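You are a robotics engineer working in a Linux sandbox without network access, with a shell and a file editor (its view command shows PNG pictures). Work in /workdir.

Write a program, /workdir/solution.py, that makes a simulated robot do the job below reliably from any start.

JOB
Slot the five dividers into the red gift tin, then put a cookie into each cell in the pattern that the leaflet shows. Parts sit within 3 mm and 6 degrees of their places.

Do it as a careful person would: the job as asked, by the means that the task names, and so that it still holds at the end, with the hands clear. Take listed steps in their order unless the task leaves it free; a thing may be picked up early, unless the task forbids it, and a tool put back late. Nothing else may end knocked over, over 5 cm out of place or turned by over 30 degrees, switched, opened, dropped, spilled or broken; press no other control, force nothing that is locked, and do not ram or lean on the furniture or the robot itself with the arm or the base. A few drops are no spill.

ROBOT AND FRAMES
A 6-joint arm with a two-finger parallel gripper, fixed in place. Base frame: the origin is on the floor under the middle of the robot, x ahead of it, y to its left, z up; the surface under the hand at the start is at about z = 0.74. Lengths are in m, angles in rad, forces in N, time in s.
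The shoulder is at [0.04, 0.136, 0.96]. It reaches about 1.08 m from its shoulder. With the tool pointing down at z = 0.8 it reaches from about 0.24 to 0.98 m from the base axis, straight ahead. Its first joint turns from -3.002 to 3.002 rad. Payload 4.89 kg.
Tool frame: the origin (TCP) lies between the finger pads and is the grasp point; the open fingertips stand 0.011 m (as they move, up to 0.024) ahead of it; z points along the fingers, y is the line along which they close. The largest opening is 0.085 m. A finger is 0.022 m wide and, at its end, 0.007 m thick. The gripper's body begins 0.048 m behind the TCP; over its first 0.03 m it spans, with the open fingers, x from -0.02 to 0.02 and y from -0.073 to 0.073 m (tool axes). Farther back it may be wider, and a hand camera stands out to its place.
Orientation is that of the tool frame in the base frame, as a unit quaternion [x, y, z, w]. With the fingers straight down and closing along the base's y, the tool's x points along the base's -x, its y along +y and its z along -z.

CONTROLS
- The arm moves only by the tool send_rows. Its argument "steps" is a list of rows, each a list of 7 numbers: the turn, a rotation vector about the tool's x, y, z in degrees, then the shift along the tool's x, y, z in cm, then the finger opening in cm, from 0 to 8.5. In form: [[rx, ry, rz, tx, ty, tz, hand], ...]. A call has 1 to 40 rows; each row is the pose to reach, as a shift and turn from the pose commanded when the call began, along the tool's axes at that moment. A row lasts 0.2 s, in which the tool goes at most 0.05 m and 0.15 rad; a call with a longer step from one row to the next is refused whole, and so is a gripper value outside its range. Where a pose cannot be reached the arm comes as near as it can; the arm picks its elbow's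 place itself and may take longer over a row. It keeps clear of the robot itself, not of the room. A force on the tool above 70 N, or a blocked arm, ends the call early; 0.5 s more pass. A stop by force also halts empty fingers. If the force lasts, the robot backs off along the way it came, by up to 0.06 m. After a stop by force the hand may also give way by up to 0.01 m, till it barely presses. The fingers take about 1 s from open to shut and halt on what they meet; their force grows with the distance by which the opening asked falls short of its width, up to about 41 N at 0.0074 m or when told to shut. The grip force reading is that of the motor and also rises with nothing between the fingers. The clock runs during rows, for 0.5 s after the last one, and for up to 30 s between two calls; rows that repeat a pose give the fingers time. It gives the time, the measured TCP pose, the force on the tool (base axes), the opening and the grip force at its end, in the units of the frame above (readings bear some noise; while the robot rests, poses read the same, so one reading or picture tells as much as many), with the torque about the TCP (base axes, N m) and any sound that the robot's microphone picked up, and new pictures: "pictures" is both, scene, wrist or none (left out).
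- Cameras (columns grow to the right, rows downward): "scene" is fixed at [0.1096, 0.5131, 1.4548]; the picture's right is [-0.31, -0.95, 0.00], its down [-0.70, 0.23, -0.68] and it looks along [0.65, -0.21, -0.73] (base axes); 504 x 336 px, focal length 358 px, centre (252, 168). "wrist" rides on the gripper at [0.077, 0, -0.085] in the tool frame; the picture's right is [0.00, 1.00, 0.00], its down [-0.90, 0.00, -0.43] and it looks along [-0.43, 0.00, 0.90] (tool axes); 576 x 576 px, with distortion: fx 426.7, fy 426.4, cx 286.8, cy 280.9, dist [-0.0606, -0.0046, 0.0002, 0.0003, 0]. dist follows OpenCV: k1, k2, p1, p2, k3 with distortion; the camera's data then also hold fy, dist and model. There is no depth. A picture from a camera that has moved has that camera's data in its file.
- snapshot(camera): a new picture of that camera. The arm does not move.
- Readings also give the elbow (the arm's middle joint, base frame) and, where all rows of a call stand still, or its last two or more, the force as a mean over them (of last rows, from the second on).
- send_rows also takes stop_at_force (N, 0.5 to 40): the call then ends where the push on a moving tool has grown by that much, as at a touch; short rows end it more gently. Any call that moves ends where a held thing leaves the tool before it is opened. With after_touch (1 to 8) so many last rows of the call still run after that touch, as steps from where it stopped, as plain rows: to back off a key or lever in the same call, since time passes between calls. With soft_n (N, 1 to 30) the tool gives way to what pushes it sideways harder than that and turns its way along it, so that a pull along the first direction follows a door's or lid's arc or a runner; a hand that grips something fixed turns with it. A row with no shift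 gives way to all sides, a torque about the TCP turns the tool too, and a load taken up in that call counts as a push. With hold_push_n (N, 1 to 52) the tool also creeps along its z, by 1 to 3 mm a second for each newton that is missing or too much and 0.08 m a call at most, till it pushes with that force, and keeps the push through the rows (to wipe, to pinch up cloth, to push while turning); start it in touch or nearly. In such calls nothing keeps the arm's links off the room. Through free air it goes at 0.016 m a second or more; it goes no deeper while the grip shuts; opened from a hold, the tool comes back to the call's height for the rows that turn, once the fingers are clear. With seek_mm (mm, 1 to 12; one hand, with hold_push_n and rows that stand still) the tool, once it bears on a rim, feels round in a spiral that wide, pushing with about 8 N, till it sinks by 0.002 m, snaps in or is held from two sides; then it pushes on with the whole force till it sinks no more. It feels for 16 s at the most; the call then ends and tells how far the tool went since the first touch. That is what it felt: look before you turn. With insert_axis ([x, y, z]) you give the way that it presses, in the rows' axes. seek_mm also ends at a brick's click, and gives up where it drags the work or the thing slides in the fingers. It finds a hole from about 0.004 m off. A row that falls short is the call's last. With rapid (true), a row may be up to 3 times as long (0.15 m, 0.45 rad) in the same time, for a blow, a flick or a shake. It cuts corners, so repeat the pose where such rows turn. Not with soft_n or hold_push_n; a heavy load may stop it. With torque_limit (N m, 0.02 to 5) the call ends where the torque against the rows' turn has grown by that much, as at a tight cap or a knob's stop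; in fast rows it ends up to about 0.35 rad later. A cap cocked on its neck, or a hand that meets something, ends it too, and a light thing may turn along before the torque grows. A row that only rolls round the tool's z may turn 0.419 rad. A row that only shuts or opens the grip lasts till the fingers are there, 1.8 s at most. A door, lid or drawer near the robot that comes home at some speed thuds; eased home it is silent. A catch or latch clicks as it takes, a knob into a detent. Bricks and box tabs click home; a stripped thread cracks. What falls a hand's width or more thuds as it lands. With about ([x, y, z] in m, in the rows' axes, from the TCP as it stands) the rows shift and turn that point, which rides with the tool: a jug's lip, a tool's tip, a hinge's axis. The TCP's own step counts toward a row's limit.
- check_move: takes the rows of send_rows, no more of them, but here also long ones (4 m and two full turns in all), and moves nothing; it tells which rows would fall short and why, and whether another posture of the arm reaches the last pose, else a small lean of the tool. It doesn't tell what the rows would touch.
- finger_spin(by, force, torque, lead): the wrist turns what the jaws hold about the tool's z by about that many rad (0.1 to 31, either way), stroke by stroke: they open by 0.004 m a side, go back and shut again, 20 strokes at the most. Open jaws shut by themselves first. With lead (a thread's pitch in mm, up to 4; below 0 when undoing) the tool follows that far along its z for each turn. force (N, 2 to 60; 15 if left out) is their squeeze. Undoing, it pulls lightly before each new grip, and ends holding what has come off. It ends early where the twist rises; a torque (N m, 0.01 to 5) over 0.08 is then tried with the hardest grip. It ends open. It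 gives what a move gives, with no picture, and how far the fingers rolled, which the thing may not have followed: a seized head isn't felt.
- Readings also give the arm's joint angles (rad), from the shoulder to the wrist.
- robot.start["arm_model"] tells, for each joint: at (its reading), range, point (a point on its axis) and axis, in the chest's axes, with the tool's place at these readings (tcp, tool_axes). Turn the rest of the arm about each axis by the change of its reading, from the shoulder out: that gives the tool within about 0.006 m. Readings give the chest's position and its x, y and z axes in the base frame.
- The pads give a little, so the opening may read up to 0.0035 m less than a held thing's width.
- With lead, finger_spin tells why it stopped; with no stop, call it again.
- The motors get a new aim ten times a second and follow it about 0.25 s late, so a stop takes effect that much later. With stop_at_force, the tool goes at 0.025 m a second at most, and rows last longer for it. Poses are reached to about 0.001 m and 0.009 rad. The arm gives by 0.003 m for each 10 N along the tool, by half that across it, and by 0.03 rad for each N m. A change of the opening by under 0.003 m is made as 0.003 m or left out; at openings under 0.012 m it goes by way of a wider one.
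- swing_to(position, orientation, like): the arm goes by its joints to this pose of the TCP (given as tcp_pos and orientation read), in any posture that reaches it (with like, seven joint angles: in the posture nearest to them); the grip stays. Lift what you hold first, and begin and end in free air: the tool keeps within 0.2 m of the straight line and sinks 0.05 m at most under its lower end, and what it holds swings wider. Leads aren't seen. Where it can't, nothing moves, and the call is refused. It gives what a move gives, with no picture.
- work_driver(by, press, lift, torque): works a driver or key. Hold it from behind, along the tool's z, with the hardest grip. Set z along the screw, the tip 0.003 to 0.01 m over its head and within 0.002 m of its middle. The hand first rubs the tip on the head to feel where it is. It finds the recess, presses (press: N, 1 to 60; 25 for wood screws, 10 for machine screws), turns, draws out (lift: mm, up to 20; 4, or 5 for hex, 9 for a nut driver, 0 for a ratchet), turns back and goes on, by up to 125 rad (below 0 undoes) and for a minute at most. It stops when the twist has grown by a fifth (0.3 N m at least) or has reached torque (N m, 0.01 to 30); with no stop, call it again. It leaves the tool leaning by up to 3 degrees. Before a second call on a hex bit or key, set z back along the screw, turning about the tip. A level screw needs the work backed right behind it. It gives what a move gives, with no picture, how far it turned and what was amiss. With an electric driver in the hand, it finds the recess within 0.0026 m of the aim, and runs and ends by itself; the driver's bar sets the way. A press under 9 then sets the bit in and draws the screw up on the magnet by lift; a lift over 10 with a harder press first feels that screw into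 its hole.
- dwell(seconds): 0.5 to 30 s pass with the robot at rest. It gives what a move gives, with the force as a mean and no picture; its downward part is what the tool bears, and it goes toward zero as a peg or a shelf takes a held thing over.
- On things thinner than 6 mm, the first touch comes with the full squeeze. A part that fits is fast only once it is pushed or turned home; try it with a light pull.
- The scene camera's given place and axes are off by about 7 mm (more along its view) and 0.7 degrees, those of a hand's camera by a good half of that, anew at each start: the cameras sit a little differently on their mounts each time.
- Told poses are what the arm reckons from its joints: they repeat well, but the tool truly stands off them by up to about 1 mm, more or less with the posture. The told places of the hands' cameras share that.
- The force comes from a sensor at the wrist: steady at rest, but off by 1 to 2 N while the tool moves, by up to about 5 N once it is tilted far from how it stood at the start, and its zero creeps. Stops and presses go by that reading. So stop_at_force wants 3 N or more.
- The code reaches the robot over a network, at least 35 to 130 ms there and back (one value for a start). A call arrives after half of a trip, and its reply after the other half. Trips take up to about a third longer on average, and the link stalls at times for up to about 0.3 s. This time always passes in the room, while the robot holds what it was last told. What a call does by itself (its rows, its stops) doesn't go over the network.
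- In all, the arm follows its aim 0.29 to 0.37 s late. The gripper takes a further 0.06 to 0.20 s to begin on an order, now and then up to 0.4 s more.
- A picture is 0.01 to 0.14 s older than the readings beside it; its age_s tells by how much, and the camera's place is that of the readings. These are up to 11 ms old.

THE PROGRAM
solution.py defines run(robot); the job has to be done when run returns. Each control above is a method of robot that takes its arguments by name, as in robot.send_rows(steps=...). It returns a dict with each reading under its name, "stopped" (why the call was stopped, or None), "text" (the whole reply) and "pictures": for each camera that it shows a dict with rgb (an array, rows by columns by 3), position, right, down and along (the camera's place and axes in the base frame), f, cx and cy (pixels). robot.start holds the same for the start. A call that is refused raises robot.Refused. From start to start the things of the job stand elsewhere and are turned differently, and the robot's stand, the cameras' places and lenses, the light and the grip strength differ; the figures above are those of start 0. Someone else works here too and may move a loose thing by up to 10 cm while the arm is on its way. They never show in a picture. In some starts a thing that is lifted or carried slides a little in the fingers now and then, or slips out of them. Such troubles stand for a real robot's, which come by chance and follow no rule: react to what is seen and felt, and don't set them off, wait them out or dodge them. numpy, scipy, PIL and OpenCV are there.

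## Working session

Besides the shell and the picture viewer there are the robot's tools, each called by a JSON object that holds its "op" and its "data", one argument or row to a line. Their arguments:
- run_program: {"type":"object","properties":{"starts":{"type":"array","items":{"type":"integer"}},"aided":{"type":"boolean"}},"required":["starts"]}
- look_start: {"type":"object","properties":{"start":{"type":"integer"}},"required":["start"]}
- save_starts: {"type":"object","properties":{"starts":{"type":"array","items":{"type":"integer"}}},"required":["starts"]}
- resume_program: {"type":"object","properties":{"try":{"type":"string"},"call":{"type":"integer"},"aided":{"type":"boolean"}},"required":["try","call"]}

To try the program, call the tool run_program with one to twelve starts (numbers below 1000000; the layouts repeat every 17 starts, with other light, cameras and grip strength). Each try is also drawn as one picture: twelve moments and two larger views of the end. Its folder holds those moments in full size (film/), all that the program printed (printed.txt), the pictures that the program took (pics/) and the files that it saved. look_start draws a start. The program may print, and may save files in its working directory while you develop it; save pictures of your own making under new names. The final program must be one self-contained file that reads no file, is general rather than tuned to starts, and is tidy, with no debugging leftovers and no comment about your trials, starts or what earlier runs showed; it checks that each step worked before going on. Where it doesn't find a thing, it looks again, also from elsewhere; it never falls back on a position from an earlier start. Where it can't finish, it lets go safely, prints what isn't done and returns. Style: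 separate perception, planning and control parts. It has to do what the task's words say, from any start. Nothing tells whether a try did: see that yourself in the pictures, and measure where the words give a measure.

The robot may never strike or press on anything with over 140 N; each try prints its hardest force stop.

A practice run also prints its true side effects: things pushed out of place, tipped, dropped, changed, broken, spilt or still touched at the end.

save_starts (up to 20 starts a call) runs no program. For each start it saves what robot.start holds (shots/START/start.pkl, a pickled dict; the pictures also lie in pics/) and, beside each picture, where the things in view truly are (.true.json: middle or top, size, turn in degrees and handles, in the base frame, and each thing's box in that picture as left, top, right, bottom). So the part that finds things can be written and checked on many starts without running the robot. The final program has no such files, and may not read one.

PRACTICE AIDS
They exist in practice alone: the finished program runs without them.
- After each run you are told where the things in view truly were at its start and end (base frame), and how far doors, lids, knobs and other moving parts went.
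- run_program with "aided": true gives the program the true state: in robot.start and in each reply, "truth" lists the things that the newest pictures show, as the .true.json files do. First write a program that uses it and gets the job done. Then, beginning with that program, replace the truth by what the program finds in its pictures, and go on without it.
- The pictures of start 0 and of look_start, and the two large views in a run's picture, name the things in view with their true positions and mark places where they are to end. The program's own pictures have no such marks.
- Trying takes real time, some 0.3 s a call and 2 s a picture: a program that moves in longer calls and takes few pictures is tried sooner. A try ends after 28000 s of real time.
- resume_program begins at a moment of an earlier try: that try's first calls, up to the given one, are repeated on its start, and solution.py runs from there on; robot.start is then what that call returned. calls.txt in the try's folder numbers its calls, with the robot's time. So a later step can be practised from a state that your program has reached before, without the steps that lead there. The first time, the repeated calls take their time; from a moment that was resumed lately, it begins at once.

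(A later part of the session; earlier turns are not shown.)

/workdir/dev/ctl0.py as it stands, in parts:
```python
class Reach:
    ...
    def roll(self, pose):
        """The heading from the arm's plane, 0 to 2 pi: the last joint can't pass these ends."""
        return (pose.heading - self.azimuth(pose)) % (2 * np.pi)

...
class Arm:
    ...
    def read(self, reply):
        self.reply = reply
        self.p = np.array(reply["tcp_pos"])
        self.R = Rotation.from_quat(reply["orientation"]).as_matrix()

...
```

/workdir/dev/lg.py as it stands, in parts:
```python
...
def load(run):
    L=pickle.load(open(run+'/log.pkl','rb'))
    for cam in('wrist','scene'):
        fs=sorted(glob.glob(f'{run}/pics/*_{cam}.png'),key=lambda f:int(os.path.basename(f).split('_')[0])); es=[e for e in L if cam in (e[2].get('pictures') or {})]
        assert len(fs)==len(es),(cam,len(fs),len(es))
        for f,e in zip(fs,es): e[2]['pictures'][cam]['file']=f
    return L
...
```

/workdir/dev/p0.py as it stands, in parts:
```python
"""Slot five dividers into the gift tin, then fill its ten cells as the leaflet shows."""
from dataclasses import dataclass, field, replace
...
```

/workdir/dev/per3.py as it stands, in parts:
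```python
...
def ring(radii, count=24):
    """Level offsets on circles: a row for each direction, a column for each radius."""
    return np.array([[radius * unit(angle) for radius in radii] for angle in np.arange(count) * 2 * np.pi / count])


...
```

```bash
cd /workdir; python - <<'E'
import sys; sys.path.insert(0,'dev')
from lg import *
seen=set()
for r in ('005_start2','005_start16','018_start4'):
    try: L=pickle.load(open(f'runs/{r}/log.pkl','rb'))
    except Exception as ex: print(ex); continue
    for e in L:
        s=e[2].get('stopped')
        if s and s[:25] not in seen: seen.add(s[:25]); print(e[3],s,e[2]['wrist_force'])
for s in range(17):
    S=pickle.load(open(f'shots/{s}/start.pkl','rb')); print(S['orientation'],end=' ')
print(S.keys())
E
mkdir -p src; cat > src/a_base.py <<'E'
"""Slot five dividers into the gift tin, then fill its ten cells as the leaflet shows."""
from collections import Counter
from dataclasses import dataclass, replace
from itertools import product

import cv2
import numpy as np
from scipy.ndimage import gaussian_filter1d
from scipy.optimize import least_squares
from scipy.spatial.transform import Rotation

# ======================================================================================
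# The parts, and geometry (metres, radians, newtons; base frame)
# ======================================================================================

UP = np.array([0.0, 0.0, 1.0])
TABLE_Z = 0.74
FLOOR_Z = TABLE_Z + 0.004        # inside of the tin and of the tray
RIM_Z = TABLE_Z + 0.0225         # axis of the gold bead on the tin's rim
RIM = (0.1117, 0.0458)           # half length and half width of that axis
BEAD = 0.0015                    # its radius
DIVIDER_HEIGHT, DIVIDER_THICKNESS, CHAMFER = 0.030, 0.003, 0.002
LONG, SHORT = 0.218, 0.086       # lengths of the dividers
GRID_Z = FLOOR_Z + DIVIDER_HEIGHT            # top of a divider in the tin
RACK_Z = TABLE_Z + 0.006 + DIVIDER_HEIGHT    # top of a divider in the rack
RACK_PITCH = 0.034
CELL_PITCH, ROW_OFFSET = 0.044, 0.0224
COOKIE_RADIUS = 0.0145
PANEL_Z = TABLE_Z + 0.056        # middle of the leaflet's picture "from above"
LEAFLET_LEAN = np.radians(25)

# The middles of the cells in the tin's axes: the leaflet's upper row, then its lower row.
CELLS = [(column * CELL_PITCH, row * ROW_OFFSET) for row in (1, -1) for column in range(-2, 3)]


@dataclass(frozen=True)
class Divider:
    name: str
    length: float
    in_rack: float       # place along the rack
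    in_tin: float        # place along the tin
    turn: float          # angle to the tin


DIVIDERS = [Divider("long divider", LONG, 2 * RACK_PITCH, 0.0, 0.0)] + [
    Divider(f"short divider {i + 1}", SHORT, (i - 2) * RACK_PITCH, (i - 1.5) * CELL_PITCH, np.pi / 2)
    for i in range(4)]


@dataclass(frozen=True)
class Kind:
    name: str
    height: float
    waist: float         # height at which its outline is seen
    real: tuple          # its tint against the grey tray or table
    printed: tuple       # its tint against the leaflet's paper


KINDS = [Kind("snow cookie", 0.020, 0.0097, (0.40, 0.00, -0.03), (-0.20, 0.02, 0.05)),
         Kind("strawberry cookie", 0.016, 0.0095, (0.20, 0.34, -0.07), (-0.64, 0.36, 0.03)),
         Kind("chocolate cashew cookie", 0.019, 0.0077, (-0.50, 0.20, 0.11), (-0.77, 0.11, 0.20)),
         Kind("pandan cookie", 0.016, 0.0070, (0.00, -0.23, 0.60), (-0.74, -0.13, 0.42)),
         Kind("pineapple tart", 0.022, 0.0130, (0.15, 0.33, 0.85), (-0.55, 0.31, 0.48))]


def unit(angle):
    return np.array([np.cos(angle), np.sin(angle), 0.0])


def wrap(angle, period=2 * np.pi):
    return (angle + period / 2) % period - period / 2


def turn(rotation_vector):
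    return Rotation.from_rotvec(rotation_vector).as_matrix()


def turn_of(matrix):
    return Rotation.from_matrix(matrix).as_rotvec()


def at_height(point, z):
    return np.array([point[0], point[1], z])


def apart(a, b):
    """The level distance between two points."""
    return np.hypot(*(a - b)[:2])


def ring(radii, count):
    """Level offsets on circles: a row for each direction, a column for each radius."""
    return np.array([np.outer(radii, unit(2 * np.pi * i / count)) for i in range(count)])


@dataclass(frozen=True, eq=False)
class Place:
    """A point and a level direction, as the origin and the u axis of a thing."""
    p: np.ndarray
    angle: float

    def at(self, u, v=0.0):
        return (self.p + np.multiply.outer(u, unit(self.angle))
                + np.multiply.outer(v, unit(self.angle + np.pi / 2)))

    def local(self, points):
        return (points - self.p) @ unit(self.angle), (points - self.p) @ unit(self.angle + np.pi / 2)

    def moved(self, u, v, angle):
        return Place(self.at(u, v), self.angle + angle)

    def grid(self, half, step):
        """Points of a level square round the place: columns run along u, rows along v."""
        line = np.arange(-round(half / step), round(half / step) + 1) * step
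        return self.at(line[None, :], line[:, None])


@dataclass(frozen=True, eq=False)
class Pose:
    """A tool pose: the tool's x points along the heading, then it leans about the closing line."""
    p: np.ndarray
    heading: float
    lean: float = 0.0

    @property
    def R(self):
        x, c, s = unit(self.heading), np.cos(self.lean), np.sin(self.lean)
        return np.column_stack([c * x + s * UP, unit(self.heading - np.pi / 2), s * x - c * UP])

    def shifted(self, shift):
        return replace(self, p=self.p + shift)

    def raised(self, height):
        return self.shifted(height * UP)


class Setback(Exception):
    """A step did not work; it may be tried again."""


E
cat > src/b_see.py <<'E'
# ======================================================================================
# Perception: cameras
# ======================================================================================

FINGERTIP_ROW = 315      # in a wrist picture, the fingers show below this row
FINGERTIP_DEPTH = 0.125  # their distance from the camera


class Camera:
    """A lens at a place. For the hand's camera, gap is the free width between the fingers."""

    def __init__(self, lens, position, axes, gap=None):
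        self.lens, self.position, self.axes, self.gap = lens, position, axes, gap

    @classmethod
    def told(cls, picture):
        axes = np.array([picture[name] for name in ("right", "down", "along")])
        return cls(picture, np.array(picture["position"]), axes)

    def pixels(self, points):
        lens = self.lens
        x, y, z = np.moveaxis((points - self.position) @ self.axes.T, -1, 0)
        x, y = x / np.maximum(z, 1e-3), y / np.maximum(z, 1e-3)
        k1, k2, p1, p2, k3 = lens.get("dist", np.zeros(5))
        r2 = np.minimum(x * x + y * y, 2.0)
        radial = 1 + r2 * (k1 + r2 * (k2 + r2 * k3))
        x, y = (x * radial + 2 * p1 * x * y + p2 * (r2 + 2 * x * x),
                y * radial + 2 * p2 * x * y + p1 * (r2 + 2 * y * y))
        return np.stack([lens["cx"] + lens["f"] * x, lens["cy"] + lens.get("fy", lens["f"]) * y], -1)

    def shows(self, points, margin=0):
        """Which points lie in the picture, and not behind the fingers."""
        column, row = np.moveaxis(self.pixels(points), -1, 0)
        height, width = self.lens["rgb"].shape[:2]
        inside = (np.minimum(column, width - 1 - column) > margin) & (np.minimum(row, height - 1 - row) > margin)
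        if self.gap is None:
            return inside
        middle = self.lens["cx"] - self.lens["f"] * self.side / FINGERTIP_DEPTH
        between = abs(column - middle) < self.lens["f"] * (self.gap / 2 - 0.003) / FINGERTIP_DEPTH
        return inside & ((row < FINGERTIP_ROW - margin) | between)

    def on_level(self, sights, z):
        """Where lines of sight, given in the camera's axes, meet the level z."""
        rays = sights @ self.axes
        return self.position + rays * (z - self.position[2]) / rays[..., 2:]

    def slant(self, point):
        """How far the line of sight to a point runs on, level, for each metre that it falls."""
        return at_height(point - self.position, 0) / (self.position[2] - point[2])


class View:
    """A picture, with layers that bring out gold and red."""

    def __init__(self, camera):
        self.camera = camera
        self.rgb = camera.lens["rgb"].astype(np.float32)
        red, green, blue = cv2.split(cv2.GaussianBlur(self.rgb, (0, 0), 0.6))
        light = (red + green + blue) / 3 + 15
        self.gold = (green - blue) / light
        self.warm = np.minimum((red - blue) / light, 0.8)
        self.middle = camera.on_level(UP, TABLE_Z)

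    def sample(self, layer, points):
        """The layer's values at rows and columns of points; NaN outside the picture."""
        where = np.clip(self.camera.pixels(points), -1e4, 1e4).astype(np.float32)
        return cv2.remap(layer, where, None, cv2.INTER_LINEAR, borderValue=(np.nan,) * 4)

    def gold_slope(self, points, ways, reach, step=0.0001):
        """The rise of gold per millimetre at shifts of each point along its way, and those shifts."""
        shifts = np.arange(-round(reach / step), round(reach / step) + 1) * step
        profile = self.sample(self.gold, points[:, None] + shifts[:, None] * ways[..., None, :])
        return gaussian_filter1d(profile, 0.0003 / step, axis=1, order=1) * 0.001 / step, shifts


class HandCamera:
    """The camera on the gripper. How it truly sits on its mount is found from pictures of the tin."""

    def __init__(self, start):
        told = Camera.told(start["pictures"]["wrist"])
        tool = Rotation.from_quat(start["orientation"]).as_matrix()
        self.lens = told.lens
        self.mount = tool.T @ (told.position - start["tcp_pos"])
        self.mount_axes = told.axes @ tool
        self.error = np.zeros(6)

    def at(self, p, R, gap, lens=None):
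        camera = Camera(lens or self.lens, p + R @ (self.mount + self.error[:3]),
                        turn(self.error[3:]) @ self.mount_axes @ R.T, gap)
        camera.side = self.error[1]
        return camera

    def of(self, reply, gap):
        picture = reply["pictures"]["wrist"]
        tool = Camera.told(picture).axes.T @ self.mount_axes
        return self.at(np.array(reply["tcp_pos"]), tool, gap, picture)

    def calibrate(self, replies, tin):
        """Fit the mount and the tin to pictures from several sides. None if they don't agree."""
        views = [View(self.of(reply, reply["opening"])) for reply in replies]
        for reach, scale in ((0.012, 2.0), (0.005, 0.7), (0.002, 0.3)):
            seen = []
            for reply, view in zip(replies, views):
                view.camera = self.of(reply, reply["opening"])
                marks, sides, sought = rim_marks(view, tin, reach)
                seen.append(((marks - view.camera.position) @ view.camera.axes.T, sides, sought))

            def misses(x):
                self.error = x[:6]
                return [1000 * rim_misses(tin.moved(*x[6:]), self.of(reply, 0).on_level(sights, RIM_Z), sides)
                        for reply, (sights, sides, _) in zip(replies, seen)]

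            x = least_squares(lambda x: np.concatenate([*misses(x), 60 * x[:6]]), np.r_[self.error, 0, 0, 0],
                              loss="soft_l1", f_scale=scale, x_scale=0.001).x
            left = misses(x)
            tin = tin.moved(*x[6:])
        if all(np.sum(abs(miss) < 0.8) > 0.6 * sought for miss, (*_, sought) in zip(left, seen)):
            return tin
        self.error = np.zeros(6)
        return None


# ======================================================================================
# Perception: the tin, the rack and the dividers
# ======================================================================================

def match_shape(view, shape, z, period, around, half):
    """The place on the level z where a warm-coloured shape fits best; None if it fits nowhere."""
    step, size = max(0.002, half / 150), 0.15
    grid = Place(at_height(view.middle if around is None else around, z), 0.0).grid(half, step)
    plane, shown = view.sample(view.warm, grid), view.camera.shows(grid)
    if not shown.any():
        return None
    plane = np.where(shown, plane, np.median(plane[shown]))
    best, place = 0.5, None
    for angle in np.arange(0, period, 10 * step):
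        local = Place(np.zeros(3), -angle).grid(size, step)
        drawn = shape(local[..., 0], local[..., 1]).astype(np.float32)
        used = np.isfinite(drawn).astype(np.float32)
        drawn = np.nan_to_num(drawn - np.nanmean(drawn))
        mean, square = (cv2.filter2D(plane ** power, -1, used / used.sum()) for power in (1, 2))
        spread = np.sqrt((np.maximum(square - mean ** 2, 0) + 0.06 ** 2) * used.sum())
        score = cv2.filter2D(plane, -1, drawn / np.linalg.norm(drawn)) / spread
        if score.max() > best:
            best, place = score.max(), Place(grid[np.unravel_index(score.argmax(), score.shape)], angle)
    return place


def find_tin(view, around=None, half=0.6):
    def shape(u, v):
        out = np.maximum(abs(u) - RIM[0], abs(v) - RIM[1])
        return np.where((out > -0.005) & (out < 0.012), out < 0.003, np.nan)

    return match_shape(view, shape, RIM_Z, np.pi, around, half)


def find_rack(view, around=None, half=0.6):
    """The middle of the full rack, with the long divider toward +u."""
    def shape(u, v):
        block = np.maximum(abs(u) - 2.3 * RACK_PITCH, abs(v) - 0.034)
        bar = np.maximum(abs(u - 2 * RACK_PITCH) - 0.004, abs(v) - LONG / 2)
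        return np.where((block < 0.025) | (bar < 0.012), np.minimum(block, bar) < 0, np.nan)

    return match_shape(view, shape, RACK_Z - 0.015, 2 * np.pi, around, half)


def stripe_marks(view, points, outward, half_width, reach):
    """The middles of a gold stripe near the points, and for which of them it was sought and found."""
    outer, shifts = view.gold_slope(points + half_width * outward, outward, reach)
    inner, _ = view.gold_slope(points - half_width * outward, outward, reach)
    sought = np.isfinite(outer + inner).all(1) & view.camera.shows(points)
    match = np.nan_to_num(np.minimum(inner.clip(0), -outer) - outer)
    return points + shifts[match.argmax(1), None] * outward, sought, sought & (match.max(1) > 0.12)


def rim_points(tin):
    """Points along the straight parts of the rim, and the side, 0 to 3, that each lies on."""
    points, sides = [], []
    for side in range(4):
        along = np.arange(0.01 - RIM[1 - side % 2], RIM[1 - side % 2] - 0.009, 0.002)
        points.append(tin.moved(0, 0, side * np.pi / 2).at(RIM[side % 2], along))
        sides += [side] * len(along)
    return np.vstack(points), np.array(sides)


def rim_marks(view, tin, reach):
    """Points on the rim's bead near where it is expected, their sides, and how many were sought."""
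    points, sides = rim_points(tin)
    outward = ring([1.0], 4)[sides, 0] @ turn(-tin.angle * UP)
    sight = points - view.camera.position
    half_width = BEAD * np.hypot(1, (sight * outward).sum(1) / sight[:, 2])
    marks, sought, found = stripe_marks(view, points, outward, half_width[:, None], reach)
    return marks[found], sides[found], sought.sum()


def rim_misses(tin, marks, sides):
    u, v = tin.local(marks)
    return np.choose(sides, [u - RIM[0], v - RIM[1], -u - RIM[0], -v - RIM[1]])


def fixes_tin(sides, least=1.0):
    """Whether marks on these sides tell the tin's place both along and across it."""
    return np.sum(sides % 2 == 0) >= 12 * least and np.sum(sides % 2 == 1) >= 30 * least


def fit_tin(view, guess):
    """The tin near the guess, and whether the picture fixes it fully; None if the rim isn't there."""
    tin = guess
    for reach, scale in ((0.006, 1.0), (0.002, 0.3)):
        marks, sides, sought = rim_marks(view, tin, reach)
        x = least_squares(lambda x: np.r_[1000 * rim_misses(guess.moved(*x), marks, sides), x * (150, 150, 30)],
                          np.zeros(3), loss="soft_l1", f_scale=scale, x_scale=0.001).x
        tin = guess.moved(*x)
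    good = abs(rim_misses(tin, marks, sides)) < 0.0008
    if good.sum() < 0.5 * sought:
        return None, False
    return tin, fixes_tin(sides[good])


def fit_top_edge(view, guess, length):
    """The line of an upright divider's top edge near the guess; None if it isn't there."""
    edge = guess
    for reach, scale in ((0.009, 1.0), (0.002, 0.3)):
        points = edge.at(np.arange(0.006 - length / 2, length / 2 - 0.005, 0.001))
        marks, sought, found = stripe_marks(view, points, unit(edge.angle + np.pi / 2), DIVIDER_THICKNESS / 2, reach)
        if found.sum() < 15:
            return None
        u, v = edge.local(marks[found])
        fit = least_squares(lambda x: 1000 * (v - x[0] - x[1] * u), [np.median(v), 0.0],
                            loss="cauchy", f_scale=scale, x_scale=(0.001, 0.02))
        edge = edge.moved(0, *fit.x)
    return edge if np.sum(abs(fit.fun) < 0.7) > 0.4 * sought.sum() else None


def divider_ends(camera, edge, length):
    """The two points, level with the top edge, behind which the divider's outline ends."""
    corners = [edge.at(sign * u) - depth * UP for sign in (-1, 1) for u, depth in (
        (length / 2 - CHAMFER, 0), (length / 2, CHAMFER), (length / 2, DIVIDER_HEIGHT - CHAMFER))]
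    u, _ = edge.local(camera.on_level((np.array(corners) - camera.position) @ camera.axes.T, edge.p[2]))
    return edge.at(np.array([u.min(), u.max()]))


def fit_divider(view, guess, length):
    """The middle of the top edge of a divider that stands free, and its direction; or None."""
    edge = fit_top_edge(view, guess, length)
    if edge is None:
        return None
    ends = divider_ends(view.camera, edge, length)
    slope, shifts = view.gold_slope(ends, unit(edge.angle), 0.012)
    fall = np.nan_to_num(slope * [[1], [-1]]).clip(0)
    both = gaussian_filter1d(fall, 8, axis=1).prod(0)
    near = abs(shifts - shifts[both.argmax()]) < 0.002
    if both.max() == 0 or (fall * near).max(1).min() < 0.08:
        return None
    return edge.moved(shifts[(fall * near).argmax(1)].mean(), 0, 0)


# ======================================================================================
# Perception: the cookies and the leaflet
# ======================================================================================

@dataclass(frozen=True, eq=False)
class Cookie:
    kind: Kind
    p: np.ndarray


def tint(rgb, ground):
    """A colour against its ground: brightness, redness and yellowness, as logarithms."""
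    red, green, blue = np.moveaxis(np.log((rgb + 10) / (ground + 10)), -1, 0)
    return np.stack([(red + green) / 2, red - green, green - blue], -1)


def nearest_kind(colour, known, spread):
    """The kind whose known tint is nearest to the colour; None if none is near."""
    misses = [np.linalg.norm((colour - getattr(kind, known)) / spread) for kind in KINDS]
    return KINDS[np.argmin(misses)] if min(misses) < 2 else None


def outline(camera, centre, height, radii, count):
    """Level rings round a cookie, stretched as its outline is by a slanting view."""
    slant = camera.slant(centre)
    stretch = np.eye(3) + 0.5 * (height / 2 / COOKIE_RADIUS) ** 2 * np.outer(slant, slant)
    return centre + ring(radii, count) @ stretch


def round_spots(view, around, half, least):
    """Places where edges run round a circle of a cookie's size, the best first."""
    step = 0.001 if half < 0.3 else 0.002
    grid = Place(at_height(around, FLOOR_Z + 0.009), 0.0).grid(half, step)
    plane = cv2.GaussianBlur(np.log(view.sample(view.rgb, grid) + 10), (0, 0), 0.001 / step)
    dv, du = (np.nan_to_num(slope) for slope in np.gradient(plane, axis=(0, 1)))
    score = np.zeros(grid.shape[:2], np.float32)
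    for x, y, _ in ring([1.0], 24)[:, 0].astype(np.float32):
        edge = np.linalg.norm(x * du + y * dv, axis=2) - 1.5 * np.linalg.norm(x * dv - y * du, axis=2)
        edge = cv2.dilate(np.clip(edge / 0.04, 0, 1), np.ones((3, 3), np.uint8))
        shift = np.c_[np.eye(2), -np.array([x, y]) * COOKIE_RADIUS / step]
        score += cv2.warpAffine(edge, shift, edge.shape[::-1]) / 24
    score = cv2.GaussianBlur(score, (0, 0), 1) * view.camera.shows(grid)
    while score.max() > least:
        row, column = np.unravel_index(score.argmax(), score.shape)
        yield grid[row, column]
        cv2.circle(score, (int(column), int(row)), int(0.025 / step), 0, -1)


def fit_cookie(view, spot, kind):
    """The cookie whose outline is centred near the line of sight through the spot; or None."""
    centre = spot + (spot[2] - FLOOR_Z - kind.waist) * (view.camera.slant(spot) - UP)
    radii, rays = np.arange(0.010, 0.019, 0.0002), ring([1.0], 48)[:, 0, :2]
    for width in (0.003, 0.002):
        profile = np.log(view.sample(view.rgb, outline(view.camera, centre, kind.height, radii, 48)) + 10)
        edge = np.nan_to_num(np.linalg.norm(gaussian_filter1d(profile, 2, axis=1, order=1), axis=2))
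        found = radii[(edge * np.exp(-0.5 * ((radii - COOKIE_RADIUS) / width) ** 2)).argmax(1)]
        fit = least_squares(lambda x: 1000 * (found - COOKIE_RADIUS) - rays @ x[:2] - x[2], np.zeros(3),
                            loss="cauchy", f_scale=0.7)
        centre = centre + at_height(fit.x / 1000, 0)
    return Cookie(kind, at_height(centre, FLOOR_Z)) if np.mean(abs(fit.fun) < 1.5) > 0.7 else None


def find_cookies(view, around=None, half=0.6, least=0.88, uneven=0.45):
    """The cookies that lie in the open, on the tray or the table."""
    cookies = []
    for spot in round_spots(view, view.middle if around is None else around, half, least):
        body, ground = (view.sample(view.rgb, outline(view.camera, spot, 0.02, radii, 24)).reshape(-1, 3)
                        for radii in ([0.008, 0.010, 0.012], [0.019, 0.021]))
        if np.isnan(ground).any():
            continue
        grey = np.median(ground, 0)
        colourful = np.linalg.norm(tint(ground, grey.mean())[:, 1:] - (0.0, 0.05), axis=1)
        if np.percentile(colourful, 70) > 0.3 or np.percentile(abs(tint(ground, grey)[:, 0]), 70) > uneven:
            continue
        kind = nearest_kind(tint(np.median(body, 0), grey), "real", (0.35, 0.12, 0.22))
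        cookie = kind and fit_cookie(view, spot, kind)
        if cookie:
            cookies.append(cookie)
    return cookies


def find_tray(view):
    """The middle of the group of cookies; None if there is no such group."""
    cookies = find_cookies(view, least=0.95, uneven=0.15)
    groups = [[other for other in cookies if apart(other.p, cookie.p) < 0.15] for cookie in cookies]
    group = max(groups, key=lambda group: (len({cookie.kind for cookie in group}), len(group)), default=[])
    return np.mean([cookie.p for cookie in group], 0) if len({cookie.kind for cookie in group}) > 2 else None


def cookie_in_cell(view, middle, kind):
    """The cookie in the cell with this middle; None if the cell looks empty."""
    for spot in round_spots(view, middle, 0.026, 0.6):
        if apart(spot, middle) < 0.011:
            return fit_cookie(view, spot, kind)
    return None


@dataclass(frozen=True, eq=False)
class Leaflet:
    pattern: tuple       # the kind of cookie for each of CELLS
    place: Place         # of its picture "from above": u runs to the reader's right, v away from the reader


def dark_panels(view):
    """The corners of dark four-sided patches on a bright ground, clockwise from the start of a long side."""
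    blue = cv2.GaussianBlur(view.rgb[..., 2], (0, 0), 0.6)
    for width, level in product((31, 91), (0.85, 0.75, 0.65, 0.55)):
        paper = cv2.morphologyEx(blue, cv2.MORPH_CLOSE, np.ones((width, width), np.uint8))
        for patch in cv2.findContours(np.uint8(blue < level * paper), cv2.RETR_LIST, cv2.CHAIN_APPROX_SIMPLE)[0]:
            hull = cv2.convexHull(patch)
            if cv2.contourArea(patch) < max(250, 0.8 * cv2.contourArea(hull)):
                continue
            corners = np.float32(cv2.approxPolyDP(hull, 0.04 * cv2.arcLength(hull, True), True)[:, 0])
            if len(corners) == 4:
                corners = corners if cv2.contourArea(corners, True) > 0 else corners[::-1]
                sides = np.linalg.norm(np.roll(corners, -1, 0) - corners, axis=1)
                yield np.roll(corners, int(sides[1::2].sum() > sides[::2].sum()), 0)


def read_panel(view, corners):
    """The kinds of cookie in a picture of the tin from above; None if the patch shows something else."""
    drawing = cv2.getPerspectiveTransform(np.float32([[-1, 1], [1, 1], [1, -1], [-1, -1]] * np.array(RIM)), corners)

    def colours(points):
        return cv2.remap(view.rgb, cv2.perspectiveTransform(np.float32(points), drawing), None, cv2.INTER_LINEAR)

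    paper = np.median(colours([list(product(np.linspace(-0.11, 0.11, 11), (-0.06, 0.06)))])[0], 0)
    cells = colours(np.array(CELLS)[:, None] + ring([0.006, 0.009, 0.012], 12).reshape(-1, 3)[:, :2]).mean(1)
    pattern = tuple(nearest_kind(colour, "printed", (0.2, 0.09, 0.13)) for colour in tint(cells, paper))
    return pattern if all(pattern.count(kind) == 2 for kind in KINDS) else None


def find_leaflet(view):
    """The pattern that the leaflet shows, and where it stands; None if it can't be read."""
    readings = [(read_panel(view, corners), corners) for corners in dark_panels(view)]
    votes = Counter(pattern for pattern, _ in readings if pattern).most_common(1)
    if not votes or votes[0][1] < 2:
        return None
    pattern, lens = votes[0][0], view.camera.lens
    sights = (next(corners for read, corners in readings if read == pattern) - (lens["cx"], lens["cy"])) / lens["f"]
    a, b, c, d = view.camera.on_level(np.c_[sights, np.ones(4)], PANEL_Z)
    middle, right = (a + b + c + d) / 4, b + c - a - d
    right *= np.sign(np.cross(right, middle)[2])
    return Leaflet(pattern, Place(middle, np.arctan2(right[1], right[0])))


E
cat > /tmp/b.py <<'E'
import sys,time; sys.path.insert(0,'dev')
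from lg import *
exec(open('src/a_base.py').read()+open('src/b_see.py').read())
for s in range(17):
    S=pickle.load(open(f'shots/{s}/start.pkl','rb')); v=View(Camera.told(S['pictures']['scene']))
    T=json.load(open(f'shots/{s}/pics/000_scene.true.json'))['things']
    t0=time.time(); lf=find_leaflet(v); t1=time.time(); tray=find_tray(v); t2=time.time(); tin=find_tin(v); rk=find_rack(v); t3=time.time()
    rd=Counter(''.join(k.name[1] for k in p) for p in (read_panel(v,c) for c in dark_panels(v)) if p)
    ck=np.array([t['centre'] for t in T[6:]])
    print(s,dict(rd),lf.place.p,round(np.degrees(lf.place.angle)),'tray',np.round(1000*(tray-ck.mean(0)))[:2],'tin',np.round(1000*(tin.p-T[0]['centre']))[:2],'rack',np.round(1000*(rk.p-np.mean([t['centre'] for t in T[1:6]],0)))[:2],np.round([t1-t0,t2-t1,t3-t2],1),'gap',np.round(lf.place.local(ck)[1].max(),3),np.round(lf.place.local(rim_points(tin)[0])[1].max(),3))
E
python /tmp/b.py
```

```text
in stopped in row 9: the force on the tool changed by as much as was asked; the commanded pose now lies on the row's line, as far along as the tool got [0.1, -0.3, 1.1]
in stopped in row 7: the force on the tool changed by as much as was asked; the commanded pose now lies on the row's line, as far along as the tool got [1.0, 0.0, 1.0]
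[Errno 2] No such file or directory: 'runs/018_start4/log.pkl'
[0.001, 1.0, 0.001, -0.001] [0.0, 1.0, 0.0, 0.0] [-0.001, 1.0, 0.0, -0.001] [0.0, 1.0, 0.0, 0.001] [0.001, 1.0, 0.0, 0.0] [-0.003, 1.0, -0.001, -0.001] [0.001, 1.0, 0.0, -0.001] [0.0, 1.0, 0.0, 0.0] [-0.001, 1.0, 0.001, -0.002] [0.0, 1.0, 0.0, 0.0] [0.0, 1.0, 0.0, 0.002] [-0.001, 1.0, 0.001, -0.001] [0.0, 1.0, -0.001, 0.0] [0.0, 1.0, 0.0, 0.0] [0.001, 1.0, 0.0, 0.0] [-0.001, 1.0, -0.002, 0.0] [-0.001, 1.0, 0.0, 0.0] dict_keys(['stopped', 'text', 'time_s', 'tcp_pos', 'orientation', 'wrist_force', 'torque', 'opening', 'finger_force', 'joint angles', 'elbow', 'chest position', 'chest axes', 'pictures', 'arm_model'])Traceback (most recent call last):
  File "/tmp/b.py", line 10, in <module>
    print(s,dict(rd),lf.place.p,round(np.degrees(lf.place.angle)),'tray',np.round(1000*(tray-ck.mean(0)))[:2],'tin',np.round(1000*(tin.p-T[0]['centre']))[:2],'rack',np.round(1000*(rk.p-np.mean([t['centre'] for t in T[1:6]],0)))[:2],np.round([t1-t0,t2-t1,t3-t2],1),'gap',np.round(lf.place.local(ck)[1].max(),3),np.round(lf.place.local(rim_points(tin)[0])[1].max(),3))
                                                                                                                                   ^^^^^
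AttributeError: 'NoneType' object has no attribute 'p'
```

```bash
cd /workdir; sed -i 's/plane, shown = view.sample(view.warm, grid), view.camera.shows(grid)/plane, shown = view.sample(view.warm, grid), view.camera.shows(grid, 1)/' src/b_see.py; python /tmp/b.py
```

```text
0 {'nthaiiahtn': 10} [1.0498 0.4232 0.796 ] -44 tray [13. 17.] tin [11. 20.] rack [21. 17.] [0.  0.4 1.9] gap -0.182 -0.151
1 {'nthaiiahtn': 16} [0.8635 0.663  0.796 ] -58 tray [-2.  1.] tin [1. 3.] rack [2. 5.] [0.1 0.4 1.9] gap -0.119 -0.202
2 {'nthaiiahtn': 16} [0.9582 0.5707 0.796 ] -57 tray [6. 2.] tin [7. 1.] rack [ 8. -1.] [0.  0.4 2. ] gap -0.191 -0.154
3 {'nthaiiahtn': 8} [1.0249 0.5398 0.796 ] -33 tray [-1. 10.] tin [-1. 10.] rack [-4.  8.] [0.  0.4 2.1] gap -0.123 -0.164
4 {'nthaiiahtn': 16} [0.7954 0.6587 0.796 ] -65 tray [ 1. -0.] tin [-3.  3.] rack [-6.  0.] [0.1 0.4 2.1] gap -0.204 -0.144
5 {'nthaiiahtn': 16} [1.026  0.4777 0.796 ] -32 tray [12.  6.] tin [13.  4.] rack [15.  1.] [0.  0.4 2.1] gap -0.095 -0.192
6 {'nthaiiahtn': 11} [0.9013 0.6111 0.796 ] -50 tray [11. 18.] tin [14. 17.] rack [14. 10.] [0.  0.4 2.1] gap -0.181 -0.103
7 {'nthaiiahtn': 16} [0.9848 0.5379 0.796 ] -65 tray [-10. -11.] tin [ -6. -13.] rack [ -7. -17.] [0.  0.4 2. ] gap -0.23 -0.194
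8 {'nthaiiahtn': 13} [0.9021 0.6023 0.796 ] -40 tray [-0. -5.] tin [-5. -8.] rack [-5. -3.] [0.  0.4 2.1] gap -0.166 -0.114
9 {'nthaiiahtn': 14} [0.8956 0.4574 0.796 ] -52 tray [0. 2.] tin [-2.  4.] rack [-2.  2.] [0.1 0.4 2.1] gap -0.161 -0.116
10 {'nthaiiahtn': 16} [1.0172 0.4631 0.796 ] -38 tray [-8. -8.] tin [-7. -5.] rack [-4. -9.] [0.  0.4 2.1] gap -0.093 -0.086
11 {'nthaiiahtn': 12} [0.9316 0.6527 0.796 ] -41 tray [ 8. -9.] tin [ 7. -9.] rack [ 7. -7.] [0.  0.4 2.1] gap -0.094 -0.102
12 {'nthaiiahtn': 8} [0.8066 0.6183 0.796 ] -61 tray [ 7. -0.] tin [1. 4.] rack [-4.  1.] [0.1 0.4 2.1] gap -0.186 -0.119
13 {'nthaiiahtn': 12} [0.8739 0.6267 0.796 ] -71 tray [ 9. -8.] tin [ 9. -3.] rack [11. -3.] [0.1 0.4 2.1] gap -0.227 -0.137
14 {'nthaiiahtn': 10} [0.9562 0.5926 0.796 ] -49 tray [10.  1.] tin [9. 4.] rack [10.  3.] [0.1 0.4 2.2] gap -0.167 -0.077
15 {'nthaiiahtn': 10} [0.9345 0.587  0.796 ] -47 tray [-9. 16.] tin [-7. 16.] rack [-8. 16.] [0.1 0.4 2. ] gap -0.207 -0.172
16 {'nthaiiahtn': 8} [1.1319 0.3849 0.796 ] -48 tray [-5. -4.] tin [-7. -7.] rack [-10.  -2.] [0.1 0.4 1.9] gap -0.209 -0.113
```

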